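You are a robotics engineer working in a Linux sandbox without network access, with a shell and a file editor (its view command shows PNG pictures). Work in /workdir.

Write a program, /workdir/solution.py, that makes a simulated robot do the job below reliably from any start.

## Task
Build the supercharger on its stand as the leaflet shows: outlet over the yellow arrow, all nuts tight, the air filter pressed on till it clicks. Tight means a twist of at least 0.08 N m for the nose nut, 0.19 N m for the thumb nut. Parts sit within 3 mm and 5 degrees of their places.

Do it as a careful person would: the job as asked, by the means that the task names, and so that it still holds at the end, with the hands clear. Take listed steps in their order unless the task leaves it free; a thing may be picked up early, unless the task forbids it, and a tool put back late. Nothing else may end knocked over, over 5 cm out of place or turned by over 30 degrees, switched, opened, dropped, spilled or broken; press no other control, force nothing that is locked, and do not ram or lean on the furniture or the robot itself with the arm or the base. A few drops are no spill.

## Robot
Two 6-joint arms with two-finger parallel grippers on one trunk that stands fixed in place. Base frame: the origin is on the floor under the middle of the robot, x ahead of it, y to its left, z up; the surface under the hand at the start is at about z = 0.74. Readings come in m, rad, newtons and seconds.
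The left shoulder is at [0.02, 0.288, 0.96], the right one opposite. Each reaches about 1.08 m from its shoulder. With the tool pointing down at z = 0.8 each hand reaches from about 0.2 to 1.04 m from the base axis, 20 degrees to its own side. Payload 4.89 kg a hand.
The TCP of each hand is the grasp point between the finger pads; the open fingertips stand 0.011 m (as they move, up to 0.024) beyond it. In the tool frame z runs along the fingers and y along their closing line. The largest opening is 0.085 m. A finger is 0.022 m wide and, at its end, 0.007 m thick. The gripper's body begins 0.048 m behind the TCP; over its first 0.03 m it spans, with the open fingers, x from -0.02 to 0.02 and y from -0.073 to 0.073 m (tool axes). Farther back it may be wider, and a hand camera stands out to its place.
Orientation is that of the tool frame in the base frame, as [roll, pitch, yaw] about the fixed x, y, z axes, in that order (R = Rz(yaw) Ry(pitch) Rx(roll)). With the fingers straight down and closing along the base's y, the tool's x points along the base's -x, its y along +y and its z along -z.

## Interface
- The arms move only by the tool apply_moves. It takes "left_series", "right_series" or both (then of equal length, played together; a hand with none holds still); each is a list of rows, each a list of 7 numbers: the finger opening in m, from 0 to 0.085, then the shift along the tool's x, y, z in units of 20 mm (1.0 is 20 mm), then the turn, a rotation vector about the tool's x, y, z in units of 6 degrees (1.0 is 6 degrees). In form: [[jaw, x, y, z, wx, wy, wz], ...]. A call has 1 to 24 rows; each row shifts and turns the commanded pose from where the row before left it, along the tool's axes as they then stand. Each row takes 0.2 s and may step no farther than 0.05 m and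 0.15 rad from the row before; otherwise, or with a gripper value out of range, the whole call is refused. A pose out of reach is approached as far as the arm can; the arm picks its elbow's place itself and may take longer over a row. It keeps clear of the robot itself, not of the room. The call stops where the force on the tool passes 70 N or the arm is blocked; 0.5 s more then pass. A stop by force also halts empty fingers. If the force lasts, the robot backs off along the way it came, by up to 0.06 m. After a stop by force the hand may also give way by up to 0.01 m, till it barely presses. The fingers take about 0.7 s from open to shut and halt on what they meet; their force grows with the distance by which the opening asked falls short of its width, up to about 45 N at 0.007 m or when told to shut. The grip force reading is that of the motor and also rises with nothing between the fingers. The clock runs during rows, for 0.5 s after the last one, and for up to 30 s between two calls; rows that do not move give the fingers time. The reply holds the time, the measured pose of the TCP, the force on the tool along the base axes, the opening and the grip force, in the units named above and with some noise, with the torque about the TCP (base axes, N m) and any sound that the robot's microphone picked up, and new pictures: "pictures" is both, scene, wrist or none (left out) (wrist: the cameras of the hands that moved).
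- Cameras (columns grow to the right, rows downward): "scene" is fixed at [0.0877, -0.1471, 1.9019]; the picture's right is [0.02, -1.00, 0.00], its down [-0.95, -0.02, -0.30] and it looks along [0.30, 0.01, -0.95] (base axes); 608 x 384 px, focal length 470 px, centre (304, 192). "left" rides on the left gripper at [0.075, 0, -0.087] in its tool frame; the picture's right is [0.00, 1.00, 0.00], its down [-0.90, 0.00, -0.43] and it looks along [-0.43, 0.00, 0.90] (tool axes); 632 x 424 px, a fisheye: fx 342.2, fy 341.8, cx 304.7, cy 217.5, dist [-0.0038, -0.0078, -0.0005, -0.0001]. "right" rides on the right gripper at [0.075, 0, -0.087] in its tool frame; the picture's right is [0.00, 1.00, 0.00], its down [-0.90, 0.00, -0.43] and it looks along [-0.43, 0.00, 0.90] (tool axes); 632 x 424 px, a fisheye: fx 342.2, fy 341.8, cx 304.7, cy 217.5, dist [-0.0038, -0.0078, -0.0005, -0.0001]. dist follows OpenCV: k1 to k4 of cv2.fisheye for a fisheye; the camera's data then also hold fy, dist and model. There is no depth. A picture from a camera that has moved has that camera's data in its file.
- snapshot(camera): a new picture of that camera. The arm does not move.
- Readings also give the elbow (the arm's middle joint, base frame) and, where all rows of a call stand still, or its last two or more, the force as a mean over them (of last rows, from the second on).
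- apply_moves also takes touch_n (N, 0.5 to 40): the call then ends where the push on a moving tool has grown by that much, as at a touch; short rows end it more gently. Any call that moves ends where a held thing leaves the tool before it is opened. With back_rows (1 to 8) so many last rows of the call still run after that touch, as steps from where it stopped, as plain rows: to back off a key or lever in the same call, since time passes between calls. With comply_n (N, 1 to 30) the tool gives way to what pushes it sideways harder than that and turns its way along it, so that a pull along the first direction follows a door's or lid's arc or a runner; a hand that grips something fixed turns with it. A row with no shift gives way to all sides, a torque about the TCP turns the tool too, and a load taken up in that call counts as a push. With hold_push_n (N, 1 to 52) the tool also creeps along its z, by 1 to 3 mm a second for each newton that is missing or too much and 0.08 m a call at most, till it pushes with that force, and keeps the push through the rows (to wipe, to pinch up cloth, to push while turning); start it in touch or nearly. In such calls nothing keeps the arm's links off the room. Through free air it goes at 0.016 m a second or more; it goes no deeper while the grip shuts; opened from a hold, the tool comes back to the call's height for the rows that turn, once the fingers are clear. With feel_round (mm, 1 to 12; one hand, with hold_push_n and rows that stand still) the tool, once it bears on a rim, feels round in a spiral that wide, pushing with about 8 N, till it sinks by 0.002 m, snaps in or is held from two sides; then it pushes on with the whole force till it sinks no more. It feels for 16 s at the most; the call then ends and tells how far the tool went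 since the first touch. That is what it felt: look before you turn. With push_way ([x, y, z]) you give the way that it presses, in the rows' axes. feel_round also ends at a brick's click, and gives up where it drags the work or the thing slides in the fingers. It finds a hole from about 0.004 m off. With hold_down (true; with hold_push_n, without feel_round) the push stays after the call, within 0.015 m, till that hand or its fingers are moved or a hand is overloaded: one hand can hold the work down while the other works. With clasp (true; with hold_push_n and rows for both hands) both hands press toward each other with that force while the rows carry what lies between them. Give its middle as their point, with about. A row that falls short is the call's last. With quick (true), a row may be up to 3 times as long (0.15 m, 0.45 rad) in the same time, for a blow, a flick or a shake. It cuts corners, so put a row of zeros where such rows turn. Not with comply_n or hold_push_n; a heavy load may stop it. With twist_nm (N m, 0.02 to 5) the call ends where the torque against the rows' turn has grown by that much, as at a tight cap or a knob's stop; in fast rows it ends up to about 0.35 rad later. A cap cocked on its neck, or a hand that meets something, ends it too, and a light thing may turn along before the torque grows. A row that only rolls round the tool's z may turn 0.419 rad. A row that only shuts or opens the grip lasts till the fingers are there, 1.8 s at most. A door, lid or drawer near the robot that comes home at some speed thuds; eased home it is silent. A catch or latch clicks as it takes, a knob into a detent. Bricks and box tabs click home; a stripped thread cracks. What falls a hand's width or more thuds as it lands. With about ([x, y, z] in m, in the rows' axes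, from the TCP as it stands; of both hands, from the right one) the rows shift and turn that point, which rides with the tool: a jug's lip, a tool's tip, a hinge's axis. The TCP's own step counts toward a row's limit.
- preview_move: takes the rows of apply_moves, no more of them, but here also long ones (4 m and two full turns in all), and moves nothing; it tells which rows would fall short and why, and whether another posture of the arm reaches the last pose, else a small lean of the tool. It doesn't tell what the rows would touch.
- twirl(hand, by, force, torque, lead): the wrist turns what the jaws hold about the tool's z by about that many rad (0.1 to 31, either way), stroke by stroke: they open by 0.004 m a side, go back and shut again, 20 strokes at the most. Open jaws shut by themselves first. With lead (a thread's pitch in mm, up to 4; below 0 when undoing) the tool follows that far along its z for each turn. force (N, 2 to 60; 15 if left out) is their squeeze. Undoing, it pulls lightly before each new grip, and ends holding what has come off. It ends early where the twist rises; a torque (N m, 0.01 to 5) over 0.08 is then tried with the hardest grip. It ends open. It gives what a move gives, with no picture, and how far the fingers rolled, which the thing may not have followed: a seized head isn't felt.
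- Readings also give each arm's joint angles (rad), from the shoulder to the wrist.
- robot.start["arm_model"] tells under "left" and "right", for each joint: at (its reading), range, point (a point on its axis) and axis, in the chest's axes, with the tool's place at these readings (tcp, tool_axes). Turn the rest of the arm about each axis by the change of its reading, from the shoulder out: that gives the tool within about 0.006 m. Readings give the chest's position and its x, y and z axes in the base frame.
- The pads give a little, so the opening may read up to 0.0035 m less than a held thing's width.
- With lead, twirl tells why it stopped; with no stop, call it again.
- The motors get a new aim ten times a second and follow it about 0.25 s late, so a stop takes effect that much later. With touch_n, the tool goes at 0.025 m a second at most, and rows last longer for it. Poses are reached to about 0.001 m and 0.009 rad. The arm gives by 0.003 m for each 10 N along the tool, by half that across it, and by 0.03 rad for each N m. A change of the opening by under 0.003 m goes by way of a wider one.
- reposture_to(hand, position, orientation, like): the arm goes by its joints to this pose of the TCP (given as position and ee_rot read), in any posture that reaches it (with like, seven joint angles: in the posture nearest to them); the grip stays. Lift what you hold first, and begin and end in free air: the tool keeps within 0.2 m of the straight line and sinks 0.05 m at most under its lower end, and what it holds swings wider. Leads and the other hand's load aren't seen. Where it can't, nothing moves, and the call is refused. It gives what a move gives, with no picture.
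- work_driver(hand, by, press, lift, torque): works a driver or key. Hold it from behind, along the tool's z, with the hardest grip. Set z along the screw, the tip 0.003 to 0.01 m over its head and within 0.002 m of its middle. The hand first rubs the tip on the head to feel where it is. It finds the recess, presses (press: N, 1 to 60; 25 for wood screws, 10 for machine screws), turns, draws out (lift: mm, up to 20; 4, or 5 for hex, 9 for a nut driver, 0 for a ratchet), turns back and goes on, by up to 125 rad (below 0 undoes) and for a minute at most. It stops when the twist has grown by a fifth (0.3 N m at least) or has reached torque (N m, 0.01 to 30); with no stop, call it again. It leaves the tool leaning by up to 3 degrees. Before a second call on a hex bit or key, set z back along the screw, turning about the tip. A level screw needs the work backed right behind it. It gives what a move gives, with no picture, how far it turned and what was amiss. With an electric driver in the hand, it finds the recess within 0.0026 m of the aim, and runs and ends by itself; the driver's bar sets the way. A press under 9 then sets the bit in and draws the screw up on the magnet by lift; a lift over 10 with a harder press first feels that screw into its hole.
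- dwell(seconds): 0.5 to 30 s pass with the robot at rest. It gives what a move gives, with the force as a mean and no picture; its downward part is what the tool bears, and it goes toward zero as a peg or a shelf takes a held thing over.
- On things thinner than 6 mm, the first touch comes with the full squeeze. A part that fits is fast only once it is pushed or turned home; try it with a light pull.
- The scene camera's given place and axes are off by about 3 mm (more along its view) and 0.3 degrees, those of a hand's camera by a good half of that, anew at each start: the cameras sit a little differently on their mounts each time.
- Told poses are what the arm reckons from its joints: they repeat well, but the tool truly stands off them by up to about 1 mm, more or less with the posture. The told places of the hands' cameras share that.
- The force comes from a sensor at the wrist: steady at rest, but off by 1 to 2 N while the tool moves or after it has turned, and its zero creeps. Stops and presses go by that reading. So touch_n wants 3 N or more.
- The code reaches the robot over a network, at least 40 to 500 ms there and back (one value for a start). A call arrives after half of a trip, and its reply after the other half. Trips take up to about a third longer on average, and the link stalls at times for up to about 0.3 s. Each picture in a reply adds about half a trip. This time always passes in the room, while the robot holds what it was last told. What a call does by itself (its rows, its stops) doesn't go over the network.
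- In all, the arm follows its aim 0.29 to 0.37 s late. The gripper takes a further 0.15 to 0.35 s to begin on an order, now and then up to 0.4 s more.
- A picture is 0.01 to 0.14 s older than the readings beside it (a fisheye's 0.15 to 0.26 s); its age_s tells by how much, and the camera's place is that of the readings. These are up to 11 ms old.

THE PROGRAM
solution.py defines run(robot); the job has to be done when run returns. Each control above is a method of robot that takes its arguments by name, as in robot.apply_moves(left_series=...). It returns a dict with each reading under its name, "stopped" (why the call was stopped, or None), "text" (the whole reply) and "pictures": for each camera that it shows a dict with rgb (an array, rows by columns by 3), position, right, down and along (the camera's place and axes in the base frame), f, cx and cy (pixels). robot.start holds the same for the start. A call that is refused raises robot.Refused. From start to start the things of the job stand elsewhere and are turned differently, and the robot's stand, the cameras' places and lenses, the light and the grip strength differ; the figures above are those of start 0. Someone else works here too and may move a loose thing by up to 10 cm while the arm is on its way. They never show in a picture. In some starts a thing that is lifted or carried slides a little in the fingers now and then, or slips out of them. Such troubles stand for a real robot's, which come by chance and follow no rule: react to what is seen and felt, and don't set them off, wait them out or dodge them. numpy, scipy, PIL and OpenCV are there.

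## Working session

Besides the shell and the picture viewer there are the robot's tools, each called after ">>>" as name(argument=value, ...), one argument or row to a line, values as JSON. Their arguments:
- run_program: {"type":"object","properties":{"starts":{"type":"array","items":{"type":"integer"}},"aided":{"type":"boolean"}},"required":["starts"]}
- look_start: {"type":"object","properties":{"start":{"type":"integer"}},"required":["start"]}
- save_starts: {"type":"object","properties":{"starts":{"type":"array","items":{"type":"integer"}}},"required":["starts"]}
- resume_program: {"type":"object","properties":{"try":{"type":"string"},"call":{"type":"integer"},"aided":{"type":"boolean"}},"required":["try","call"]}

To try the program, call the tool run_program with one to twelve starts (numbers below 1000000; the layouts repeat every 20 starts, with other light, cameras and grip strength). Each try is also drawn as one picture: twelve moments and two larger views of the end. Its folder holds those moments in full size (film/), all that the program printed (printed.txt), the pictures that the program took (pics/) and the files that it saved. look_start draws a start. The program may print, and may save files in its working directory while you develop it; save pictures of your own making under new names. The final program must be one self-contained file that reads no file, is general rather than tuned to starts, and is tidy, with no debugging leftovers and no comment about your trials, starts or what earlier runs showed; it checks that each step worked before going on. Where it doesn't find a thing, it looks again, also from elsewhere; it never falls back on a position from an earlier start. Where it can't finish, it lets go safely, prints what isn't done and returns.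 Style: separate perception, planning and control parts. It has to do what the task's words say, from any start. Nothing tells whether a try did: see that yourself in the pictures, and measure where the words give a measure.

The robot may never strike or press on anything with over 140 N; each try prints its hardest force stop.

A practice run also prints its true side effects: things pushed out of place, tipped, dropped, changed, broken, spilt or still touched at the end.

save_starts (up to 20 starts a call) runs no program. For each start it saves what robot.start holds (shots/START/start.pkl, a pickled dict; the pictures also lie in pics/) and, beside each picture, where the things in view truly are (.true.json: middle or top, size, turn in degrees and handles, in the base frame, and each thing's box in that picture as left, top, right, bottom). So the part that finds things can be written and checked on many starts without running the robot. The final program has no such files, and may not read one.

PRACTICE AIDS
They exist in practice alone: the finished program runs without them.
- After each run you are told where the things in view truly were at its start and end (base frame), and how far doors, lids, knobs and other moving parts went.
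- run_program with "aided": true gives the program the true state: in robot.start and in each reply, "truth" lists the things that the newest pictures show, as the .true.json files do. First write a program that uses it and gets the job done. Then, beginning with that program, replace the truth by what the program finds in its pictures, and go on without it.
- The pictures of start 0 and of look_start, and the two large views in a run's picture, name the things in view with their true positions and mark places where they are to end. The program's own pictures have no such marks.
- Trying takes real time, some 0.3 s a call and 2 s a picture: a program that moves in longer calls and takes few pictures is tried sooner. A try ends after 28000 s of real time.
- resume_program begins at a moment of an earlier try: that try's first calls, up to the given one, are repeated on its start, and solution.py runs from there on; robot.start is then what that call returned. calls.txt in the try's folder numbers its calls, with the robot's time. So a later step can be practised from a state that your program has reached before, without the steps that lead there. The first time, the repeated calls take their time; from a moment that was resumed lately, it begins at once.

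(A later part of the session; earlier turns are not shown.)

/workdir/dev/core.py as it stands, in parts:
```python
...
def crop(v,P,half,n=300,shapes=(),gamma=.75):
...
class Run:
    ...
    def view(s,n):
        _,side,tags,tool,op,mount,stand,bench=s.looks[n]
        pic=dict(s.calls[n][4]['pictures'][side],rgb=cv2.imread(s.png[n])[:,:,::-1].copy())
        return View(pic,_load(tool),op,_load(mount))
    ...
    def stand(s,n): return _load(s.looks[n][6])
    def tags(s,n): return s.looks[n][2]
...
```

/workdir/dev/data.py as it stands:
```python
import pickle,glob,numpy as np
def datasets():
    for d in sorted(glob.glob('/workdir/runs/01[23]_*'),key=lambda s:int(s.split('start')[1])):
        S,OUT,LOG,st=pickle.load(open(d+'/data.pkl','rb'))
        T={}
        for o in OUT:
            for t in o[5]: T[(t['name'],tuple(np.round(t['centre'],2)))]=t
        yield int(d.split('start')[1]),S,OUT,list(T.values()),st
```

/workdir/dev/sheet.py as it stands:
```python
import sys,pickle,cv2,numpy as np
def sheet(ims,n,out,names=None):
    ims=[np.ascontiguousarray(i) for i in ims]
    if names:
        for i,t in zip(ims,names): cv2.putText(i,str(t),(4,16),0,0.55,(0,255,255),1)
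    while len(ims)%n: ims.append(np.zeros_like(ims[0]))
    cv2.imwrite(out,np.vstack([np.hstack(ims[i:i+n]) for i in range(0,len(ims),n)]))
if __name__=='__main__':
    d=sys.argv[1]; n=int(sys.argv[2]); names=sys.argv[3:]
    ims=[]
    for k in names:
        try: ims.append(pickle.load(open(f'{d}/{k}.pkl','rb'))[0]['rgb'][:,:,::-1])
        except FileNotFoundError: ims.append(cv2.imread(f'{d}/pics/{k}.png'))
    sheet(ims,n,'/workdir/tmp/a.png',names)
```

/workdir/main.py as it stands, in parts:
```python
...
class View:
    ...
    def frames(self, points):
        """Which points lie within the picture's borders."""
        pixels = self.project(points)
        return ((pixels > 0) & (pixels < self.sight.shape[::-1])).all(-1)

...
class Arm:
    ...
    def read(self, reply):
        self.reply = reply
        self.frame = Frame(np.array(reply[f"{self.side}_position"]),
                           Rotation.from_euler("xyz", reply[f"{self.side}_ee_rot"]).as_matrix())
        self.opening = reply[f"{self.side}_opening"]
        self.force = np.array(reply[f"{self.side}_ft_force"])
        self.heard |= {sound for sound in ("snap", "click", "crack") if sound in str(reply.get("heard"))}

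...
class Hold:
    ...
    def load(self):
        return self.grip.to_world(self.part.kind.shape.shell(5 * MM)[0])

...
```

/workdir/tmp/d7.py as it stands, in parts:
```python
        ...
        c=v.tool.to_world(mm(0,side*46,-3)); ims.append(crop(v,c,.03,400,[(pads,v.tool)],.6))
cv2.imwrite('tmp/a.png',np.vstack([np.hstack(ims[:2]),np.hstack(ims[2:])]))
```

```bash
cd /workdir; awk '/## DROP thumb nut/,/## RESULT thumb nut/' runs/026_start4/trace.txt | grep -E '^##|PRINT|plan |seen_grip|slid|shut_on|stopped=|check thumb|let_go<transfer' | cut -c1-190 | head -90
```

```text
## DROP thumb nut h 50 tilt 28 from [ 428.  -305.4  748.5] call 56
## has thumb nut [ 427.2 -289.   752.5] axis z 0 merit 0.74 true [ 427. -289.  753.] tilt 90 call 61
   plan thumb nut right yaw -87 tilt 0 > yaw 3 tilt -0
   check thumb nut True 0.68 moved 0.9 [ 0.2 -0.9 -0.5]
   check thumb nut True 0.80 moved 0.7 [ 25.  -77.1  -4.5]
   plan thumb nut right yaw -87 tilt 0 > yaw 3 tilt -0
   check thumb nut True 0.62 moved 0.4 [ 0.6  0.2 -0.5]
75 t155 set_jaws<shut_on<pick r n1 p[ 428.2 -289.2  766.8] F[-0.4  0.3  0.4] T[-40 -30 -20] o24.8
   seen_grip thumb nut at [-9.3  0.1 14.1] d [ 0.1  0.3 -0.4] rot 0.3 sup 0.69 true-seen [ 0.3 -0.4  1. ] tilt 90
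   seen_grip thumb nut at [-9.4  0.6 14. ] d [-0.1  0.5 -0.2] rot 0.2 sup 0.84 true-seen [ 0.7 -0.5 -0.1] tilt 90
84 t167 move<feel<slide_on r n5 p[ 719.2 -219.5  766.7] F[-1.8  0.   6.3] T[-70  70 -20] o24.8
   slid thumb nut short -0.4 end 0.0
85 t168 set_jaws<let_go<transfer r n1 p[ 719.3 -219.5  766.8] F[-0.2  0.3  0.8] T[-80  30 -20] o36.7
86 t170 move<let_go<transfer r n2 p[ 719.2 -219.5  794. ] F[-0.1  0.  -0.8] T[-20  30 -20] o36.7
## has thumb nut [ 720.7 -219.8  752.5] axis z 0 merit 1.00 true [ 719. -220.  753.] tilt 90 call 86
   plan thumb nut right yaw 3 tilt 0 > yaw 33 tilt -0
   check thumb nut True 0.74 moved 0.6 [ 1.2 -0.  -0.5]
   plan thumb nut right yaw 3 tilt 0 > yaw 33 tilt -0
   check thumb nut True 0.78 moved 0.7 [ 1.1 -0.1 -0.5]
98 t213 set_jaws<shut_on<pick r n1 p[ 719.8 -220.   766.1] F[-0.2  0.   0.6] T[ 20 -50   0] o24.8
   seen_grip thumb nut at [-9.   0.1 13.5] d [ 0.1 -0.  -0.1] rot 0.2 sup 0.91 true-seen [1.4 0.1 0.6] tilt 90
   PRINT thumb nut: it slipped in the fingers
## has thumb nut [ 711.3 -174.1  752.5] axis z 0 merit 0.72 true [ 716. -174.  753.] tilt 90 call 107
   plan thumb nut right yaw 4 tilt 0 > yaw 34 tilt -0
   check thumb nut True 0.75 moved 0.7 [-4.  -0.1 -0.5]
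   plan thumb nut right yaw 4 tilt 0 > yaw 34 tilt -0
   check thumb nut True 0.80 moved 0.8 [-4.  -0.1 -0.5]
119 t274 set_jaws<shut_on<pick r n1 p[ 712.4 -173.9  766.4] F[ 0.2  0.7 -0.2] T[-40  10 -10] o24.5
   seen_grip thumb nut at [ 9.  -0.2 13.7] d [ 0.1 -0.  -0.1] rot 0.1 sup 0.96 true-seen [-3.9 -0.1  0.6] tilt 90
   seen_grip thumb nut at [ 9.1 -0.2 13.6] d [ 0.1 -0.  -0. ] rot 0.1 sup 0.83 true-seen [-4.6  0.9  0.3] tilt 90
128 t286 move<feel<slide_on r n4 p[581.1 160.8 766.3] F[-1.7 -1.   6. ] T[-110    0  -10] o24.5
   slid thumb nut short 0.0 end 0.0
129 t287 set_jaws<let_go<transfer r n1 p[581.1 160.8 766.3] F[ 0.1 -0.1 -0.1] T[ 0 10 10] o37.2
130 t289 move<let_go<transfer r n2 p[580.9 160.7 793.2] F[ 0.4  0.  -0.5] T[-10  70   0] o37.2
## has thumb nut [580.7 160.2 752.5] axis z 0 merit 1.00 true [584. 163. 752.] tilt 90 call 130
   plan thumb nut left yaw 34 tilt -51 > yaw -86 tilt 39
   check thumb nut True 0.71 moved 0.8 [-3.3 -1.9  0.5]
   plan thumb nut left yaw 34 tilt -51 > yaw -86 tilt 39
   check thumb nut True 0.68 moved 0.9 [-3.4 -1.8  0.5]
146 t318 set_jaws<shut_on<pick l n1 p[592.1 168.3 766.2] F[ 0.5  0.2 -0.1] T[-30  40 -10] o24.0
   seen_grip thumb nut at [ 2.6 -0.5 25.5] d [ 0.2  0.1 -0.2] rot 0.0 sup 0.70 true-seen [-3.3 -0.3 -2.9] tilt 90
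151 t328 move<go<travel l n3 p[ 722.1 -205.9  803.4] F[-2.7  2.   8. ] T[ 460 -290  320] o24.0 stopped=stopped in row 3 (left hand): the arm was blocked (forearm on something outside); the c
155 t339 move<feel<put_back l n13 p[590.6 168.3 765.6] F[-0.2 -0.2  1.3] T[-20  60 -20] o24.0 stopped=stopped in row 13 (left hand): the force on the tool changed by as much as was asked; th
   PRINT thumb nut: the left hand did not get through
## has thumb nut [580.6 161.2 752.5] axis z 0 merit 1.00 true [582. 162. 752.] tilt 90 call 157
   plan thumb nut left yaw 32 tilt -51 > yaw -88 tilt 39
   check thumb nut True 0.63 moved 1.3 [-2.5 -1.6  0.5]
   plan thumb nut left yaw 32 tilt -51 > yaw -88 tilt 39
   check thumb nut True 0.61 moved 1.6 [-2.8 -1.6  0.5]
170 t362 set_jaws<shut_on<pick l n1 p[590.6 168.3 766. ] F[ 0.4  0.3 -0.2] T[-30  30   0] o24.0 stops so far=1
   seen_grip thumb nut at [ 3.5 -0.4 26.1] d [ 0.3 -0.1 -0.4] rot 0.0 sup 0.62 true-seen [-3.  -0.  -2.2] tilt 90
175 t371 move<go<travel l n3 p[ 721.9 -205.8  802.2] F[-2.9  2.3  7.9] T[ 420 -310  330] o24.0 stopped=stopped in row 3 (left hand): the arm was blocked (forearm on something outside); the c
179 t383 move<feel<put_back l n13 p[591.4 168.3 767.1] F[-0.3 -0.3  1.6] T[ 20  10 -30] o24.0 stopped=stopped in row 13 (left hand): the force on the tool changed by as much as was asked; th
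   PRINT thumb nut: the left hand did not get through
## has thumb nut [579.2 160.4 752.5] axis z 0 merit 1.00 true [583. 162. 752.] tilt 90 call 181
   plan thumb nut left yaw 33 tilt -51 > yaw -87 tilt 39
   check thumb nut True 0.61 moved 1.1 [-2.8 -1.6  0.5]
   plan thumb nut left yaw 33 tilt -51 > yaw -87 tilt 39
   check thumb nut True 0.61 moved 0.6 [-3.2 -1.4  0.5]
195 t405 set_jaws<shut_on<pick l n1 p[592.2 167.9 766.2] F[0.1 0.2 0.5] T[  0 -10 -10] o24.0 stops so far=2
   seen_grip thumb nut at [ 3.4 -0.7 27. ] d [ 0.1 -0.2 -0.1] rot 0.1 sup 0.58 true-seen [-3.1  0.4 -2.9] tilt 90
   PRINT thumb nut: it slipped in the fingers
## RESULT thumb nut FAILED  call 200
## DROP thumb nut h 78 tilt 26 from [ 452.4 -364.9  748.5] call 531
## has thumb nut [ 413.8 -367.2  748.5] axis z -1 merit 0.81 true [571. 126. 748.] tilt 0 call 536
   plan thumb nut right yaw 75 tilt 45 > yaw -45 tilt -45
   check thumb nut True 0.62 moved 2.6 [-166.3 -562.     0.5]
   check thumb nut True 0.80 moved 2.1 [-155.1 -493.     0.5]
   plan thumb nut right yaw -75 tilt 45 > yaw -45 tilt -45
   check thumb nut True 0.71 moved 1.9 [-155.3 -493.7    0.5]
557 t1076 set_jaws<shut_on<pick r n1 p[ 413.  -356.7  769.8] F[-0.2  0.3  0.5] T[ 10  30 -30] o24.8 stops so far=2
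   seen_grip thumb nut at [ 0.2 -0.  16.8] d [-0.2  0.2 -0.3] rot -0.4 sup 0.80 true-seen [ 308.5  278.6 -308.4] tilt 0
567 t1097 move<feel<put_back r n13 p[ 412.5 -355.4  769.4] F[ 0.1 -0.5  0.5] T[-20   0  30] o24.8 stopped=stopped in row 13 (right hand): the force on the tool changed by as much as was aske
   PRINT thumb nut: the right hand did not get through
## has thumb nut [ 415.7 -367.7  748.5] axis z -1 merit 0.81 true [571. 126. 748.] tilt 0 call 569
   plan thumb nut right yaw -60 tilt 45 > yaw 120 tilt -45
   check thumb nut True 0.73 moved 1.9 [-167.3 -561.4    0.5]
   check thumb nut True 0.75 moved 1.9 [-155.9 -491.8    0.5]
   plan thumb nut right yaw -60 tilt 45 > yaw 120 tilt -45
   check thumb nut True 0.68 moved 2.4 [-155.5 -491.3    0.5]
583 t1126 set_jaws<shut_on<pick r n1 p[ 409.8 -354.9  768.6] F[-0.3  0.4  0.3] T[-10 -10 -10] o24.0 stops so far=2
   seen_grip thumb nut at [-2.7  0.1 19.1] d [ 0. -0. -0.] rot 0.0 sup 0.76 true-seen [ 246.3  380.  -250.4] tilt 0
   seen_grip thumb nut at [-1.1  0.1 17.5] d [ 1.6 -0.  -1.6] rot -0.4 sup 0.95 true-seen [-52.8 102.7  -9.9] tilt 0
593 t1141 move<feel<slide_on r n3 p[671.  159.4 772.6] F[0.5 0.7 1.5] T[-10  60  10] o24.0 stopped=stopped in row 3 (right hand): the force on the tool changed by as much as was asked; the c
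594 t1158 feel_round<slide_on<so r n2 p[670.7 167.2 772.4] F[-3.9 -9.4  8.5] T[-220  -10  -50] o24.0 the right tool went since the first touch=[-0.0004, 0.0078, 0.0] stops so far=2
   slid thumb nut short 6.7 end 0.1
595 t1161 set_jaws<let_go<transfer r n1 p[670.7 167.1 772.4] F[-0.5 -0.7 -0.3] T[ 50 -60  60] o37.5 stops so far=2
596 t1162 move<let_go<transfer r n2 p[658.9 187.9 790.7] F[-0.3 -0.4 -0.4] T[-10 -70  50] o37.5 stops so far=2
## has thumb nut [680.7 140.2 752.5] axis z -0 merit 1.00 true [571. 126. 748.] tilt 0 call 596
   plan thumb nut left yaw 120 tilt 39 > yaw -60 tilt -51
```

```bash
cd /workdir; python3 - <<'E'
import pickle,numpy as np
np.set_printoptions(precision=3,suppress=True)
s=pickle.load(open('shots/0/start.pkl','rb'))
for side in ('left','right'):
    m=s['arm_model'][side]
    for a,r,p,x in zip(m['at'],m['range'],m['point'],m['axis']): print(side,round(a,3),r,p,x)
    print(m['tcp'])
E
```

```text
left 0.297 [-2.96706, 2.96706] [0.06, 0.42, 0.0] [0.0, 0.0, -1.0]
left 0.299 [-1.65806, 1.95477] [0.0196, 0.288, 0.0] [0.2926, 0.9562, 0.0]
left 0.0 [0.0, 0.0] [0.0196, 0.288, 0.0] [0.0, 0.0, 0.0]
left 1.477 [0.03491, 2.86234] [0.1779, 0.3766, 0.4061] [0.2926, 0.9562, 0.0]
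left 1.778 [-1.15192, 4.76475] [0.5448, 0.2643, 0.3259] [-0.2926, -0.9562, 0.0]
left 1.571 [-2.96706, 2.96706] [0.5076, 0.1429, 0.3259] [0.9562, -0.2926, 0.0014]
left 0.295 [-3.05433, 3.05433] [0.6034, 0.1136, 0.2261] [-0.0015, 0.0, 1.0]
[0.6036, 0.1136, 0.084]
right -0.31 [-2.96706, 2.96706] [0.06, -0.42, 0.0] [0.0, 0.0, 1.0]
right -0.299 [-1.65806, 1.95477] [0.1021, -0.2886, 0.0] [0.3048, 0.9524, 0.0]
right 0.0 [0.0, 0.0] [0.1021, -0.2886, 0.0] [0.0, 0.0, 0.0]
right 1.95 [0.03491, 2.86234] [-0.0572, -0.3751, 0.4061] [0.3048, 0.9524, 0.0]
right 1.653 [-1.15192, 4.76475] [0.3149, -0.4942, 0.3746] [-0.3048, -0.9524, 0.0]
right 1.572 [-2.96706, 2.96706] [0.3536, -0.3733, 0.3746] [-0.9524, 0.3048, -0.0016]
right -0.31 [-3.05433, 3.05433] [0.449, -0.404, 0.2748] [0.0011, -0.002, -1.0]
[0.4491, -0.4043, 0.1328]
```

```bash
cd /workdir; cat dev/core.py; cat tmp/d8.py | head -40
```

```text
import glob,sys,pickle,time
sys.path.insert(0,'/workdir/dev')
for _f in sorted(glob.glob('/workdir/src/*.py')): exec(compile(open(_f).read(),_f,'exec'))
from sheet import sheet
from data import datasets
np.set_printoptions(precision=2,suppress=True,linewidth=200)
TN={'long spacer':'spacer','sealed bearing':'bearing'}
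KINDS=PLAINEST_FIRST; KN={k.name:k for k in KINDS}
def true_frame(t):
    k=KN[TN.get(t['name'],t['name'])]; c=np.array(t['centre']); yaw=t['yaw']*DEG
    if t['tilt']>45 or k is COUPLER:
        A=rot_z(yaw)@LYING; return k,Frame(c-A[:,2]*k.height/2,A)
    if k is VOLUTE: c=c-.0145*heading(yaw)
    return k,Frame(at_height(c,t['foot_top_z'][0]),rot_z(yaw))
def crop(v,P,half,n=300,shapes=(),gamma=.75):
    uv=v.project(np.array(P)); h=half*342/np.linalg.norm(P-v.eye); s=2*h/n
    M=np.array([[s,0,uv[0]-h],[0,s,uv[1]-h]])
    im=cv2.warpAffine(v.picture['rgb'][:,:,::-1].copy(),M,(n,n),flags=cv2.INTER_CUBIC|cv2.WARP_INVERSE_MAP)
    im=((im/255.)**gamma*255).astype(np.uint8)
    for sh,f in shapes:
        p,_=sh.edges(f.to_local(v.eye))
        for q in (v.project(f.to_world(p))-(uv-h))/s: cv2.circle(im,tuple((q*8).astype(int)),6,(255,255,0),-1,cv2.LINE_AA,3)
    return im
def overlay(v,shapes):
    im=v.picture['rgb'][:,:,::-1].copy()
    for sh,f in shapes:
        p,_=sh.edges(f.to_local(v.eye))
        for q in v.project(f.to_world(p)):
            if abs(q).max()<2000: cv2.circle(im,tuple(np.round(q).astype(int)),0,(255,255,0),-1)
    return im
def dviews(OUT): return [View(o[2],Frame(o[3],o[4]),.085) for o in OUT]
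def cviews(n,OUT):
    CAL=pickle.load(open('/workdir/tmp/cal.pkl','rb'))
    return [View(o[2],Frame(o[3],o[4]),.085,Frame(*CAL[n,o[1]][:2])) for o in OUT]
# per-primitive residual analysis: for each rim, fit dr and dz from misses
def prim_report(items):
    acc={}
    for sh,f,v in items:
        eye=f.to_local(v.eye); allp,_=sh.edges(eye); tree=cKDTree(allp)
        for si,s in enumerate(sh.solids):
            for ei,(p,t) in enumerate(s.edges(s.frame.to_local(eye))):
                P=s.frame.to_world(p); ok=tree.query(P)[0]<1e-7
                if ok.sum()<2: continue
                if isinstance(s,Tube):
                    key=('r%.1f'%(np.hypot(*p[0,:2])*1e3),'z%.1f'%(p[:,2].mean()*1e3),'side' if abs(t[0,2])>.5 else 'rim')
                    rad=unit(p*[1,1,0])
                elif isinstance(s,Ball): key=('ball',); rad=unit(p)
                else:
                    if abs(t[0,2])>.5: continue
                    mid=s.bounds.mean(0); key=('box',str((np.ptp(s.bounds,axis=0)*1e3).round()),'hi' if p[0,2]>mid[2] else 'lo'); rad=unit((p.mean(0)-mid)*[1,1,0])*np.ones_like(p)
                A=f.axes@s.frame.axes; W=f.to_world(P[ok])
                shown,px,nn,miss=trace_edges(v,v.camera,W,t[ok]@A.T,2.5)
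                a=((v.project(W+rad[ok]@A.T*1e-3)-px)*nn).sum(1); b=((v.project(W+A[:,2]*1e-3)-px)*nn).sum(1)
                acc.setdefault(key,[]).append(np.c_[a,b,miss][shown])
    for k,r in acc.items():
        r=np.vstack(r); g=np.isfinite(r[:,2])
        if g.sum()<10: continue
        x=least_squares(lambda x:np.r_[r[g,:2]@x-r[g,2],x*.3],[0,0],loss='cauchy',f_scale=.4); e=x.fun[:-2]
        print('  ',*k,'n',len(r),'found %.2f'%g.mean(),'dr,dz',x.x,'mad %.2f'%np.median(abs(e)))
def benches(want=()):
    C=pickle.load(open('/workdir/tmp/fix.pkl','rb'))
    for n,S,OUT,T,st in datasets():
        if want and n not in want: continue
        V=cviews(n,OUT); vs=[V[i] for i in (0,1,2,6,7,8)]
        B=Bench(Frame(S)); B.outline=C[n][0]; B.leaflet=Frame(*C[n][1]); B.rack=Frame(*C[n][2]); B.loose.append(Part(ROTOR,B.rack.carry(ROTOR_IN_RACK)))
        yield n,B,vs,[true_frame(t) for t in T]
_w=open('/workdir/dev/wrap.py').read(); _KN=KN; exec(_w[_w.index('def _load'):_w.index('def _truth_of')])
class Run:
    def __init__(s,d):
        s.d=sorted(glob.glob(f'/workdir/runs/{d}*'))[0]; s.name=s.d.split('/')[-1]; s.log,looks=pickle.load(open(s.d+'/log.pkl','rb'))
        s.looks={l[0]:l for l in looks if l[1]!='grip'}; s.grips={l[0]:(KN[l[2]],_load(l[3]),_load(l[4])) for l in looks if l[1]=='grip'}; s.calls={l[0]:l for l in s.log}
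        pngs=sorted((f for f in glob.glob(s.d+'/pics/*.png') if '/000_' not in f and 'scene' not in f),key=lambda f:int(f.split('/')[-1].split('_')[0]))
        snaps=[l[0] for l in s.log if l[1]=='snapshot' and l[3]['camera']!='scene']; s.png=dict(zip(snaps[::-1],pngs[::-1]))
    def view(s,n):
        _,side,tags,tool,op,mount,stand,bench=s.looks[n]
        pic=dict(s.calls[n][4]['pictures'][side],rgb=cv2.imread(s.png[n])[:,:,::-1].copy())
        return View(pic,_load(tool),op,_load(mount))
    def bench(s,n):
        B=_load(s.looks[n][7]); B.__dict__.setdefault('refuted',[]); B.__dict__.setdefault('balked',[]); B.__dict__.setdefault('cradle',None); return B
    def stand(s,n): return _load(s.looks[n][6])
    def tags(s,n): return s.looks[n][2]
    def truth(s,n,kind,near):
        c=[true_frame(t) for t in s.calls[n][4].get('truth',[]) if TN.get(t['name'],t['name'])==kind.name]
        return min((f for k,f in c),key=lambda f:np.linalg.norm(f.origin-near),default=None)
def runs(pat):
    for d in sorted(glob.glob(f'/workdir/runs/{pat}*')):
        yield Run(d.split('/')[-1])
def survey_data(R):
    n,j=pickle.load(open(R.d+'/ck00.pkl','rb')); j=_load(j)
    T=[true_frame(t) for t in pickle.load(open(R.d+'/start.pkl','rb'))['truth'] if t['name'] in TN or t['name'] in KN]
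    V=[R.view(m).remounted(j.arms[R.looks[m][1]].mount) for m in sorted(R.looks) if m<=n]
    return j,T,V
exec(open("dev/core.py").read())
R=Run('025_start36'); B=R.bench(max(R.looks)); j=_load(pickle.load(open(R.d+'/ck00.pkl','rb'))[1]); reaches={s:a.reach for s,a in j.arms.items()}
B.loose=[p for p in B.loose if p.kind is not THUMB_NUT or not p.frame.upright]
def show(p,step):
    for i in range(4):
        t=time.time(); pl=next(ranked_plans(B,reaches,[p],step.on(B.stand),'right'),None)
        if pl: print('   direct tilt %.0f>%.0f'%(pl.pick.tilt/DEG,pl.home.tilt/DEG),'%.1fs'%(time.time()-t)); return
        s=spare_seat(B,reaches,[p]); pl=next(ranked_plans(B,reaches,[p],s,'right'),None)
        if not pl: print('   NO WAY %.1fs'%(time.time()-t)); return
        print('   aside',s.frame.origin,'w %.0f tilt %.0f>%.0f'%(pl.width*1e3,pl.pick.tilt/DEG,pl.home.tilt/DEG),'tip %.1f'%((lowest_tip(pl.pick,pl.width)-B.top)*1e3),'short %.1f'%(shortfall(s,pl.home,pl.width)*1e3),'axis',pl.place.axes[:,2],'%.1fs'%(time.time()-t)); p.frame=pl.place
p=[p for p in B.loose if p.kind is THUMB_NUT][0]; print('nut at plate'); show(p,LEAFLET_STEPS[17]); B.loose.remove(p)
seated=B.seated
for i,axes in ((17,HEADFIRST),(19,HEADFIRST),(19,LYING),(12,LYING),(18,np.eye(3)),(0,LYING),(1,LYING),(2,LYING),(8,LYING),(9,LYING),(10,LYING)):
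    st=LEAFLET_STEPS[i]; B.seated=seated[:i]; B.loose=[]; p=Part(st.kind,resting(st.kind,rot_z(1.)@axes).shifted(B.stand.origin+[0,-.25,0])); B.loose=[p]; print(st.kind.name,axes[2,2].round()); show(p,st)
```

```bash
cd /workdir; rm -f tmp/a.png; cat > tmp/e1.py <<'E'
exec(open("dev/core.py").read())
R=Run('026_start4')
ims=[]
for n in sorted(R.looks):
    if 58<n<150 or 532<n<540:
        v=R.view(n); T=[t for t in R.calls[n][4].get('truth',[]) if t['name']=='thumb nut']
        if n>500: c=np.array([.4138,-.3672,.7485])
        elif not T: continue
        else: c=np.array(T[0]['centre'])
        if not v.frames(c[None])[0]: continue
        im=crop(v,c,.024,200); cv2.putText(im,'%d %s'%(n,R.tags(n)[1][:7]),(2,12),0,.45,(0,0,255),1); ims.append(im)
        print(n,R.tags(n)[:3],T and (T[0]['centre'],T[0]['yaw'],T[0]['tilt']))
ims=ims[:18]; ims+=[np.zeros_like(ims[0])]*(-len(ims)%6)
cv2.imwrite('tmp/a.png',np.vstack([np.hstack(ims[i:i+6]) for i in range(0,len(ims),6)]))
E
python3 tmp/e1.py | cut -c1-150
```

```text
59 ['look', 'look_at', 'look_for'] ([0.427, -0.289, 0.753], -180.0, 90)
61 ['look', 'look_at', 'look_for'] ([0.427, -0.289, 0.753], -180.0, 90)
65 ['look', 'look_at', 'approach'] ([0.427, -0.289, 0.753], -180.0, 90)
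69 ['look', 'pick', 'transfer'] ([0.427, -0.289, 0.753], -180.0, 90)
76 ['look', 'pick', 'transfer'] ([0.428, -0.289, 0.752], 179.0, 90)
81 ['look', 'check_grip', 'carry'] ([0.72, -0.219, 0.772], -90.0, 90)
90 ['look', 'look_at', 'approach'] ([0.719, -0.22, 0.753], -90.0, 90)
94 ['look', 'pick', 'transfer'] ([0.719, -0.22, 0.753], -90.0, 90)
99 ['look', 'pick', 'transfer'] ([0.719, -0.22, 0.752], -89.0, 90)
105 ['look', 'look_at', 'look_for'] ([0.716, -0.174, 0.753], 95.0, 90)
107 ['look', 'look_at', 'look_for'] ([0.716, -0.174, 0.753], 95.0, 90)
111 ['look', 'look_at', 'approach'] ([0.716, -0.174, 0.753], 95.0, 90)
115 ['look', 'pick', 'transfer'] ([0.716, -0.174, 0.753], 95.0, 90)
120 ['look', 'pick', 'transfer'] ([0.716, -0.174, 0.752], 95.0, 90)
125 ['look', 'check_grip', 'carry'] ([0.584, 0.163, 0.772], 122.0, 90)
136 ['look', 'look_at', 'approach'] ([0.584, 0.163, 0.752], 122.0, 90)
140 ['look', 'pick', 'transfer'] ([0.584, 0.163, 0.752], 122.0, 90)
147 ['look', 'pick', 'transfer'] ([0.585, 0.163, 0.752], 123.0, 90)
534 ['look', 'look_at', 'look_for'] ([0.571, 0.126, 0.748], -1.0, 0)
536 ['look', 'look_at', 'look_for'] ([0.571, 0.126, 0.748], -1.0, 0)
```

View /workdir/tmp/a.png

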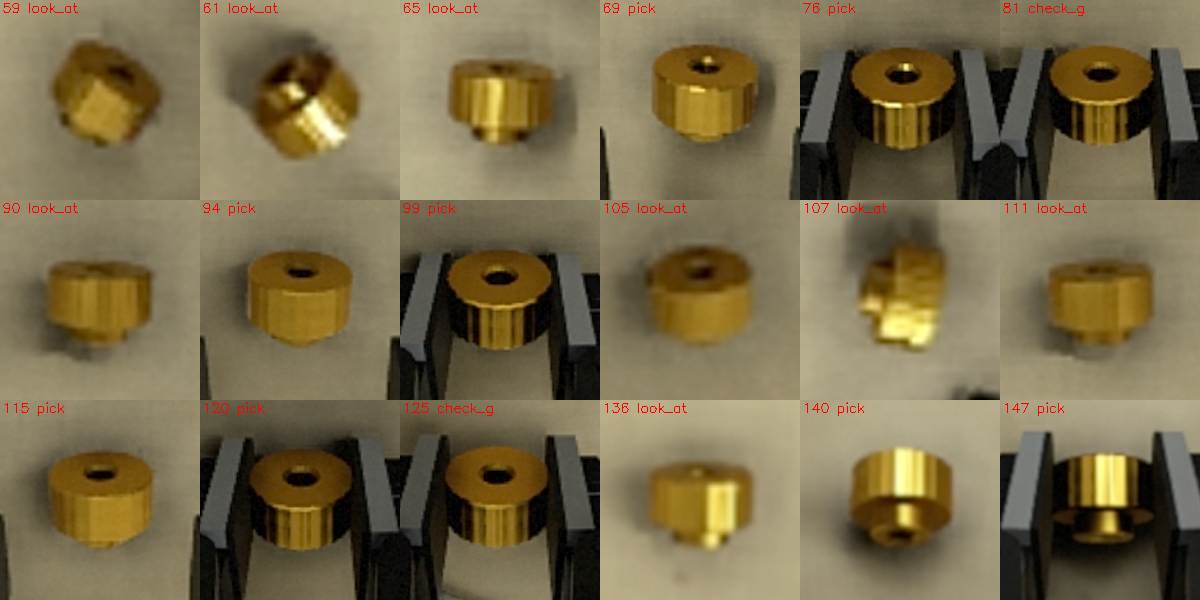

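```bash
cd /workdir; for s in 1 5; do echo == $s; awk '/## DROP rotor/,/## RESULT rotor/' runs/026_start$s/trace.txt | grep -E '^##|PRINT|plan |seen_grip|slid|shut_on|blocked|check rotor|seating|feel' | grep -v 'seating rotor 0.[0-5]' | sed 's/stopped=stopped in row//; s/the force on the tool changed.*/TOUCH/' | cut -c1-150 | head -42; done
```

```text
== 1
## DROP rotor h 65 tilt 14 from [774.6 114.1 822. ] call 282
   plan rotor left yaw -55 tilt 0 > yaw -25 tilt 0
   check rotor True 0.71 moved 1.1 [-0.3 -0.7  0. ]
   plan rotor left yaw -55 tilt 0 > yaw -25 tilt 0
   check rotor True 0.58 moved 0.5 [-0.6 -0.   0. ]
298 t758 move<feel<pick l n8 p[858.7   1.  766.9] F[-0.2 -0.4  0.7] T[ 50 -30  10] o21.5
299 t760 set_jaws<shut_on<pick l n1 p[858.8   1.  766.8] F[ 0.1 -0.2  0.7] T[ 70 -20   0] o9.9
   seen_grip rotor at [108.5  -0.6  13.6] d [ 0.1  0.1 -1.1] rot 0.3 sup 0.81 true-seen [ 0.  -0.   0.7] tilt 90
   seen_grip rotor at [108.4  -0.7  13.4] d [-0.  -0.1 -0.1] rot 0.1 sup 0.70 true-seen [-0.8  0.5  0.6] tilt 90
307 t769 move<feel<slide_on l n4 p[613.8 124.5 766.5] F[-1.1  0.4  3.3] T[ 50 210  20] o9.6
   slid rotor short -0.5 end 0.0
   plan rotor left yaw -25 tilt 0 > yaw -175 tilt 0
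   check rotor True 0.64 moved 6.9 [-0.8  0.5  0. ]
   plan rotor left yaw -25 tilt 0 > yaw -175 tilt 0
   check rotor True 0.64 moved 6.9 [-0.6  0.4  0. ]
320 t785 move<feel<pick l n8 p[615.8 130.  765.8] F[0.  0.5 0. ] T[-70  10  10] o21.5
323 t788 set_jaws<shut_on<pick l n1 p[615.9 130.  766. ] F[ 0.2  0.6 -0.1] T[-40   0  10] o9.6
   seen_grip rotor at [108.2  -0.3  13.1] d [ 0.1 -0.  -0.8] rot 0.3 sup 0.83 true-seen [-0.5  1.   0.5] tilt 90
   seen_grip rotor at [108.2  -0.3  12.7] d [ 0.   0.  -0.4] rot 0.2 sup 0.79 true-seen [-0.6  0.7  0.4] tilt 90
332 t802 move<feel<slide_on l n5 p[ 804.8 -104.5  768.3] F[ 0.5 -0.1 -0.5] T[-20  60 -10] o9.6  5 (left hand): TOUCH
333 t804 move<feel<slide_on l n3 p[ 804.8 -104.7  768.3] F[-0.9  0.5  1. ] T[-10 -80  30] o9.6  3 (left hand): TOUCH
334 t821 feel_round<slide_on<so l n2 p[ 818.9 -107.5  765.6] F[0.5 2.8 4.2] T[-70   0  80] o9.6 the left tool went since the first touch=[0.0141, -0.0
   slid rotor short -0.6 end 0.0
   plan rotor right yaw 5 tilt 0 > yaw 35 tilt -0
   check rotor True 0.46 moved 15.7 [1.1 0.3 0. ]
   plan rotor right yaw 5 tilt 0 > yaw 35 tilt -0
   check rotor True 0.46 moved 15.8 [1.2 0.1 0. ]
348 t843 move<feel<pick r n8 p[ 820.5 -107.2  767.1] F[ 0.2 -0.5  0.2] T[100  40   0] o22.1
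351 t846 set_jaws<shut_on<pick r n1 p[ 820.4 -107.1  765.9] F[ 0.9 -0.4  0.9] T[100 260   0] o9.6
   seen_grip rotor at [-107.6   -0.4   12.8] d [ 0.1  0.1 -1.5] rot -0.4 sup 0.68 true-seen [0.8 0.5 1. ] tilt 90
   seen_grip rotor at [-108.4   -0.1   11.6] d [-0.8  0.3 -1.3] rot -1.3 sup 0.62 true-seen [ 0.5 -0.1  0.6] tilt 89
360 t858 move<feel<slide_on r n4 p[551.6 119.3 766.1] F[-1.2 -0.8  2.5] T[ 110 -180   10] o9.6
   slid rotor short -1.1 end 0.0
   plan rotor left yaw -145 tilt -51 > yaw -0 tilt 39
   check rotor True 0.59 moved 0.5 [0.1 0.2 0. ]
   plan rotor left yaw -145 tilt -51 > yaw -0 tilt 39
   check rotor True 0.55 moved 0.3 [0.2 0.1 0. ]
375 t884 move<feel<pick l n12 p[538.8 109.6 766.3] F[-0.2 -0.3 -0.1] T[ 50 -40 -20] o21.5
377 t887 set_jaws<shut_on<pick l n1 p[538.8 109.6 766.2] F[-0.2 -0.4  0.1] T[ 50 -20  10] o9.6
   seen_grip rotor at [ 65.1  -0.7 104.8] d [-0.2  0.   0.6] rot 0.0 sup 0.76 true-seen [ 0.  -0.2 -0.9] tilt 90
   seen_grip rotor at [ 65.   -0.7 104.6] d [-0.1 -0.  -0.2] rot -0.1 sup 0.81 true-seen [ 0.1  0.3 -0.6] tilt 0
386 t901 move<feel<slide_on l n11 p[675.9 -50.2 872.4] F[-0.5  0.  -1.5] T[-20  50 -20] o9.6
== 5
## DROP rotor h 78 tilt 29 from [674.4 213.6 822. ] call 147
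   plan rotor left yaw 21 tilt -15 > yaw -39 tilt -15
   check rotor True 0.23 moved 0.6 [-8.7 -7.1 -0. ]
   plan rotor left yaw 21 tilt -15 > yaw -39 tilt -15
   check rotor True 0.35 moved 9.2 [-0.8 -3.1 -0. ]
   PRINT rotor: there is too little room for the fingers
   plan rotor left yaw -160 tilt 0 > yaw -40 tilt 0
   check rotor True 0.32 moved 0.8 [-0.8 -2.3 -0. ]
   plan rotor left yaw -160 tilt 0 > yaw -40 tilt 0
   check rotor True 0.33 moved 0.5 [-0.5 -2.7 -0. ]
172 t265 move<feel<pick l n8 p[558.  243.6 766.5] F[ 0.6 -0.1  0. ] T[30 90 10] o21.9
174 t267 set_jaws<shut_on<pick l n1 p[558.  243.5 766.5] F[ 0.9 -1.   1.1] T[ 60  90 -20] o9.5
   seen_grip rotor at [108.1   0.   14.3] d [ 0.  -0.  -0.5] rot 0.3 sup 0.71 true-seen [ 0.9 -0.5  1.1] tilt 92
   seen_grip rotor at [108.1   0.2  14.2] d [-0.   0.2 -0.1] rot 0.1 sup 0.65 true-seen [-0.4  2.1  0.3] tilt 93
183 t280 move<feel<slide_on l n5 p[ 746.2 -183.8  766.2] F[ 0.7 -1.3  3.7] T[140  30  20] o9.5
   slid rotor short -0.4 end 0.0
   plan rotor right yaw -40 tilt -51 > yaw 0 tilt 39
   check rotor True 0.63 moved 1.4 [-0.5 -1.  -0. ]
   plan rotor right yaw -40 tilt -51 > yaw 0 tilt 39
   check rotor True 0.56 moved 1.2 [-0.6 -1.1 -0. ]
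198 t305 move<feel<pick r n12 p[ 758.1 -193.4  764.9] F[ 0.9 -0.2 -0.3] T[ 60 150  40] o21.6
201 t308 set_jaws<shut_on<pick r n1 p[ 758.5 -193.3  766.2] F[ 1.1  0.5 -0.1] T[ 0 90 30] o9.5
   seen_grip rotor at [ 68.   -0.  103.6] d [ 0.4 -0.1 -0.4] rot -0.1 sup 0.85 true-seen [-0.6  0.8  0.3] tilt 90
   PRINT rotor: it fell off
   PRINT rotor: there is no way to take it to its place
   plan rotor right yaw -46 tilt -51 > yaw 0 tilt 39
   check rotor True 0.37 moved 1.3 [-1.7 -1.8 -0. ]
   plan rotor right yaw -46 tilt -51 > yaw 0 tilt 39
   check rotor True 0.26 moved 1.6 [-1.6 -1.3 -0. ]
237 t374 move<feel<pick r n12 p[ 679.5 -150.7  766.3] F[-0.2 -0.5  0.3] T[ 40 -30 -50] o21.9
238 t375 set_jaws<shut_on<pick r n1 p[ 679.5 -150.9  766.3] F[-0.4 -0.9 -0.2] T[30 30 20] o9.5
   seen_grip rotor at [ 66.   -1.3 103.4] d [ 0.4 -0.1 -0.5] rot -0.1 sup 0.84 true-seen [-0.6  0.5  0.5] tilt 90
   seen_grip rotor at [ 66.   -1.2 103.2] d [-0.   0.1 -0.1] rot -0.1 sup 0.71 true-seen [2.4 0.7 4. ] tilt 0
246 t387 move<feel<slide_on r n11 p[575.4  51.  875.6] F[-0.6 -0.4  5.3] T[-70   0 -40] o9.5
247 t388 move<feel<slide_on r n1 p[575.2  51.2 875.5] F[-1.2 -0.9 11.1] T[-130    0  -40] o9.5
248 t389 move<feel<slide_on r n2 p[574.9  50.9 875.4] F[-1.3 -0.9 17. ] T[-70 -90 -10] o9.5
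249 t390 move<feel<slide_on r n1 p[575.1  51.1 875. ] F[-1.  -0.4 22.5] T[-130 -200  -90] o9.5
250 t391 move<feel<slide_on r n2 p[575.6  51.4 874.7] F[-0.5 -1.1 28. ] T[-220 -320 -100] o9.5
251 t392 move<feel<slide_on r n1 p[575.   51.2 871.9] F[-0.2 -1.1 27.4] T[-200 -490  -50] o9.5
252 t393 move<feel<slide_on r n5 p[575.7  51.5 866.8] F[ 1.3 -0.5  1.1] T[ -40 -130  -40] o10.0  5 (right hand): TOUCH
253 t395 move<feel<slide_on r n3 p[575.8  51.  866.9] F[0.5 0.  1.8] T[ 0 90  0] o10.0  3 (right hand): TOUCH
254 t412 feel_round<slide_on<so r n2 p[573.5  45.9 865.9] F[1.7 2.8 7.5] T[ 340 -130   40] o10.0 the right tool went since the first touch=[-0.0018, -
```

```bash
cd /workdir; awk '/## DROP rotor/,/## RESULT rotor/' runs/026_start1/trace.txt | awk '/^386 /,/^450 /' | grep -E '^##|PRINT|plan |seen_grip|slid|shut_on|blocked|check rotor|seating|feel|let_go' | grep -v 'seating rotor 0.[0-4]' | sed 's/stopped=stopped in row//; s/the force on the tool changed.*/TOUCH/' | cut -c1-170 | head -42; python3 - <<'E'
exec(open("dev/core.py").read())
R=Run('026_start1')
for n in sorted(R.looks):
    if 376<n<440:
        T=[t for t in R.calls[n][4].get('truth',[]) if t['name']=='rotor']
        print(n,R.tags(n)[1],T and (T[0]['centre'],T[0]['yaw'],T[0]['tilt']), R.stand(n).origin)
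E
```

```text
386 t901 move<feel<slide_on l n11 p[675.9 -50.2 872.4] F[-0.5  0.  -1.5] T[-20  50 -20] o9.6
387 t902 move<feel<slide_on l n1 p[675.7 -50.3 872.3] F[-1.4  0.3  4.8] T[60 70 10] o9.6
388 t904 move<feel<slide_on l n5 p[675.6 -50.6 872.2] F[ 0.3  0.  -0.4] T[-40 -80 -20] o9.6  5 (left hand): TOUCH
389 t921 feel_round<slide_on<so l n2 p[676.6 -55.6 870.8] F[1.7 4.4 5.7] T[ 390 -240  -30] o10.6 the left tool went since the first touch=[0.0004, -0.0051, -0.0013]
390 t923 move<feel<slide_on l n5 p[676.1 -55.1 870.8] F[0.4 2.3 1.3] T[290 -90  30] o10.6  4 (left hand): TOUCH
391 t940 feel_round<slide_on<so l n2 p[674.4 -58.6 869. ] F[-1.1  2.5  6.1] T[420 -50 100] o10.9 the left tool went since the first touch=[-0.0016, -0.003, -0.0019]
   slid rotor short 4.9 end 0.0
392 t942 set_jaws<let_go<transfer l n1 p[674.5 -58.3 869.2] F[-0.2 -0.3  0. ] T[ 30 -40  10] o22.4
393 t943 move<let_go<transfer l n2 p[656.  -58.9 888.8] F[ 0.2 -0.1 -0.1] T[ 0  0 20] o22.4
   seating rotor 0.50 +0.8
   PRINT rotor: it fell off
423 t996 set_jaws<let_go<recover r n1 p[ 531.1  -50.7 1059.9] F[-2.2 -2.2  0.2] T[ 360 -270  -20] o84.8
424 t997 move<let_go<recover r n2 p[ 531.1  -50.2 1089.6] F[-1.7 -2.3  0. ] T[ 340 -220    0] o84.8
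   plan rotor left yaw -98 tilt -51 > yaw -0 tilt 39
   check rotor False 0.22 moved 0.0 [220.4 620.9 -70. ]
   PRINT rotor: it is no longer where it was
431 t1009 set_jaws<let_go<recover l n1 p[908.3 551.5 930.7] F[3.6 2.4 2.7] T[-260  540   30] o85.1
432 t1010 move<let_go<recover l n2 p[908.  551.3 960.7] F[3.  2.5 2.6] T[-290  460   30] o85.1
378 pick ([0.58, 0.139, 0.752], -54.0, 90) [ 0.69 -0.05  0.74]
383 check_grip ([0.691, -0.051, 0.858], 34.0, 0) [ 0.69 -0.05  0.74]
394 height_on_seat ([0.689, -0.055, 0.822], 44.0, 4) [ 0.69 -0.05  0.74]
398 look_at ([0.689, -0.055, 0.822], 44.0, 4) [ 0.69 -0.05  0.74]
400 look_at ([0.689, -0.055, 0.822], 44.0, 4) [ 0.69 -0.05  0.74]
403 look_at ([0.689, -0.055, 0.822], 44.0, 4) [ 0.69 -0.05  0.74]
405 look_at ([0.689, -0.055, 0.822], 44.0, 4) [ 0.69 -0.05  0.74]
409 look_at ([0.689, -0.055, 0.822], 44.0, 4) [ 0.69 -0.05  0.74]
411 look_at ([0.689, -0.055, 0.822], 44.0, 4) [ 0.69 -0.05  0.74]
413 look_at ([0.689, -0.055, 0.822], 44.0, 4) [ 0.69 -0.05  0.74]
418 look_at ([0.689, -0.055, 0.822], 44.0, 4) [ 0.69 -0.05  0.74]
420 look_at ([0.689, -0.055, 0.822], 44.0, 4) [ 0.69 -0.05  0.74]
422 look_at ([0.689, -0.055, 0.822], 44.0, 4) [ 0.69 -0.05  0.74]
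430 look_at ([0.689, -0.055, 0.822], 44.0, 4) [ 0.69 -0.05  0.74]
435 look_at ([0.689, -0.055, 0.822], 44.0, 4) [ 0.69 -0.05  0.74]
437 look_at ([0.689, -0.055, 0.822], 44.0, 4) [ 0.69 -0.05  0.74]
```

```bash
cd /workdir; for d in runs/022_start{0,6,10,12,14,16,3,7} runs/025_start{13,9,17,35,36}; do echo "== $d"; awk '/seen_grip rotor/{f=1} f&&/slid rotor/{print;exit} f' $d/trace.txt | grep -E 'slid|feel' | sed -E 's/^[0-9]+ t[0-9]+ //; s/move<feel<slide_on . //; s/stopped=stopped in row.*/TOUCH/; s/T\[[^]]*\] //; s/<slide_on<so . n2//; s/the .* tool went since the first touch=//' | cut -c1-100; done
```

```text
== runs/022_start0
n10 p[ 539.5 -100.1  879.5] F[-0.2 -0.3 -2.1] o9.9
n1 p[ 539.7 -100.2  878.2] F[0.4 0.3 0.7] o9.9
n5 p[ 539.9 -100.4  878.2] F[-0.4 -0.2 -1.2] o9.9 TOUCH
feel_round p[ 538.3 -105.1  876.7] F[2.8 4.5 6.4] o9.9 [-0.002, -0.0046, -0.0016]
n5 p[ 538.8 -103.8  876.6] F[1.  1.7 0.4] o9.9 TOUCH
   slid rotor short 5.0 end 0.0
== runs/022_start6
n10 p[440.4 -49.9 879.5] F[-0.2  0.3 -1.7] o10.1
n1 p[440.5 -50.2 879.2] F[-1.1  0.5  3.4] o10.1
n1 p[440.5 -50.2 879.2] F[-0.6  0.3  3.3] o10.1
n1 p[440.5 -50.2 879.2] F[-0.4  0.   3.3] o10.1
n1 p[440.5 -50.2 879.2] F[-0.2  0.2  3. ] o10.1
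n1 p[440.5 -50.2 879.2] F[-0.4  0.3  2.9] o10.1
n1 p[440.6 -50.2 879.2] F[-0.4  0.1  3.1] o10.1
n1 p[440.6 -50.2 879.2] F[-0.6  0.   3.1] o10.1
n1 p[440.6 -50.2 879.2] F[-0.4 -0.1  2.9] o10.1
n1 p[440.6 -50.2 879.2] F[-0.7  0.2  3. ] o10.1
n1 p[440.6 -50.2 879.2] F[-0.4  0.   3.2] o10.1
n1 p[440.6 -50.2 879.2] F[-0.3  0.   3.2] o10.1
   slid rotor short 7.4 end 0.0
== runs/022_start10
n11 p[640.2  50.2 880.3] F[ 0.7  0.5 -2.3] o9.9
n1 p[640.3  50.1 878.4] F[ 0.1 -0.2  0.4] o9.9
n5 p[641.   49.9 878.3] F[-0.5 -0.3  0.9] o9.9 TOUCH
feel_round p[643.4  51.2 871.6] F[-1.4 -0.8  1.1] o9.5 TOUCH
n2 p[643.5  50.4 871.6] F[-2.5 -1.6  4.8] o9.5
   slid rotor short -0.5 end 0.0
== runs/022_start12
n11 p[639.6  49.  878.3] F[-0.4 -1.2 -0.8] o10.1
n1 p[639.7  48.9 878.2] F[-0.7  0.2  5.6] o10.1
n1 p[639.7  48.9 878.2] F[-0.8  0.5  6. ] o10.1
n1 p[639.8  48.9 878.2] F[-0.6  0.3  6.1] o10.1
n1 p[639.8  48.9 878.2] F[-0.3  0.4  6. ] o10.1
n1 p[639.8  48.9 878.2] F[-0.7  0.2  6. ] o10.1
n1 p[639.8  48.9 878.2] F[-0.5  0.5  6. ] o10.1
n1 p[639.8  48.9 878.2] F[-0.5  0.3  6.1] o10.1
n1 p[639.8  48.9 878.2] F[-0.5  0.1  6. ] o10.1
n1 p[639.8  48.9 878.2] F[-0.6  0.5  6.1] o10.1
n1 p[639.9  48.9 878.2] F[-0.5  0.2  5.9] o10.1
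n1 p[639.9  48.9 878.2] F[-0.5  0.4  5.8] o10.1
   slid rotor short 8.7 end 0.0
== runs/022_start14
n10 p[589.3  50.3 879. ] F[-0.1  0.2 -2. ] o10.0
n1 p[589.4  50.3 878.7] F[-0.4 -0.1  2.8] o10.0
n1 p[589.4  50.3 878.7] F[0.2 0.  3.1] o10.0
n1 p[589.4  50.3 878.7] F[-0.1  0.1  3.1] o10.0
n1 p[589.4  50.3 878.7] F[-0.2  0.1  3. ] o10.0
n1 p[589.4  50.3 878.7] F[-0.1 -0.1  2.9] o10.0
n1 p[589.4  50.3 878.7] F[ 0.2 -0.1  2.8] o10.0
n1 p[589.4  50.3 878.7] F[0.2 0.1 2.9] o10.0
n1 p[589.4  50.3 878.7] F[-0.2 -0.1  3.2] o10.0
n1 p[589.4  50.3 878.7] F[0. 0. 3.] o10.0
n1 p[589.4  50.3 878.7] F[-0.2  0.   3.2] o10.0
n1 p[589.4  50.3 878.7] F[-0.1  0.3  2.8] o10.0
   slid rotor short 7.3 end 0.0
== runs/022_start16
n10 p[490.5 -99.9 879.6] F[ 0.5 -0.2 -1.8] o10.0
n1 p[ 490.6 -100.1  879.3] F[-0.5  0.1  3.5] o10.0
n1 p[ 490.6 -100.1  879.3] F[-0.6  0.   3.3] o10.0
n1 p[ 490.6 -100.1  879.3] F[-0.6  0.2  3.2] o10.0
n1 p[ 490.6 -100.1  879.3] F[-0.4  0.   3.3] o10.0
n1 p[ 490.6 -100.1  879.3] F[-0.7  0.1  3.3] o10.0
n1 p[ 490.6 -100.2  879.3] F[-0.5 -0.1  3.4] o10.0
n1 p[ 490.6 -100.2  879.3] F[-0.7  0.1  3.2] o10.0
n1 p[ 490.6 -100.2  879.3] F[-0.5  0.   3.2] o10.0
n1 p[ 490.6 -100.2  879.3] F[-0.5  0.   3.3] o10.0
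n1 p[ 490.6 -100.2  879.3] F[-0.5  0.   3.3] o10.0
n1 p[ 490.6 -100.2  879.3] F[-0.5 -0.2  3.4] o10.0
   slid rotor short 7.7 end 0.0
== runs/022_start3
n10 p[ 540.9 -100.4  879.7] F[ 0.3 -0.1 -1.3] o10.1
n1 p[ 540.7 -100.5  878.3] F[-0.5  0.   0.5] o10.1
n5 p[ 541.  -100.7  878.2] F[ 0.1 -0.3  0.3] o10.1 TOUCH
feel_round p[ 537.7 -104.   871.1] F[ 0.2 -0.5 -2.5] o10.1 TOUCH
n2 p[ 539.1 -102.8  871.1] F[1.3 3.8 3.2] o10.1
   slid rotor short -0.9 end 0.0
== runs/022_start7
n10 p[590.3 -50.4 880.1] F[-0.3 -0.6 -2.2] o10.0
n1 p[590.4 -50.4 878.5] F[0.8 0.7 0. ] o10.0
n5 p[590.8 -50.7 878.4] F[ 0.8 -0.1  0.3] o10.0 TOUCH
feel_round p[589.6 -54.7 870.9] F[-1.4 -0.9 -0.1] o10.0 TOUCH
n1 p[590.5 -54.  870.7] F[-0.5  3.9  2.6] o10.0
   slid rotor short -1.2 end 0.0
== runs/025_start13
n11 p[539.4  50.  879.5] F[-0.1  0.3 -2.2] o9.9
n1 p[539.7  49.8 879.3] F[-0.4  0.2  3.2] o9.9
n5 p[540.5  49.1 879.3] F[0.9 0.  0.9] o9.9 TOUCH
feel_round p[542.4  52.1 870.6] F[1.5 0.6 7.9] o9.9 [0.0031, 0.0021, -0.0086]
n1 p[542.4  51.5 870.5] F[-1.4 -2.4 10.7] o9.9
   slid rotor short -1.3 end 0.0
== runs/025_start9
n11 p[541.1 -51.7 879.6] F[-0.5  0.3 -2.1] o10.0
n1 p[541.6 -51.7 878.2] F[0.  0.2 1.2] o10.0
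n5 p[541.5 -51.6 878.2] F[ 0.  -0.2 -2.2] o10.0 TOUCH
feel_round p[540.8 -48.8 870.3] F[-0.5 -0.1 -2.1] o10.0 TOUCH
n1 p[540.5 -49.8 870.1] F[-0.5 -1.   2.3] o10.0
   slid rotor short -1.7 end 0.0
== runs/025_start17
== runs/025_start35
n11 p[590.3 -50.4 880. ] F[-0.4  0.1 -1. ] o9.9
n1 p[590.5 -50.5 877.9] F[ 0.1 -0.1 -0.7] o9.9
n5 p[590.7 -50.5 878. ] F[ 0.6  0.2 -1.8] o9.9 TOUCH
feel_round p[592.8 -48.3 870.8] F[ 0.9  0.1 -1.7] o9.9 TOUCH
n2 p[592.5 -49.4 870.8] F[-2.  -2.6  1.7] o9.9
   slid rotor short -0.9 end 0.0
== runs/025_start36
n11 p[489.9 -99.7 879.7] F[-0.2  0.4 -1.6] o10.1
n1 p[490.3 -99.7 878.7] F[-0.4 -0.2  2.6] o10.1
n5 p[ 490.8 -100.1  878.7] F[ 0.5 -0.2 -1.6] o10.1 TOUCH
feel_round p[ 495.2 -101.8  877. ] F[-1.7  0.1  6.8] o10.1 [0.0051, -0.002, -0.0017]
n5 p[ 495.2 -101.8  877.1] F[-0.8 -2.  -1.5] o10.1 TOUCH
feel_round p[ 494.7 -100.   868.8] F[-0.2 -2.4  5.6] o10.1 [-0.0004, 0.002, -0.0081]
n1 p[ 494.2 -100.5  869. ] F[-3.1 -3.2  8.2] o10.1
   slid rotor short -2.6 end 0.0
```

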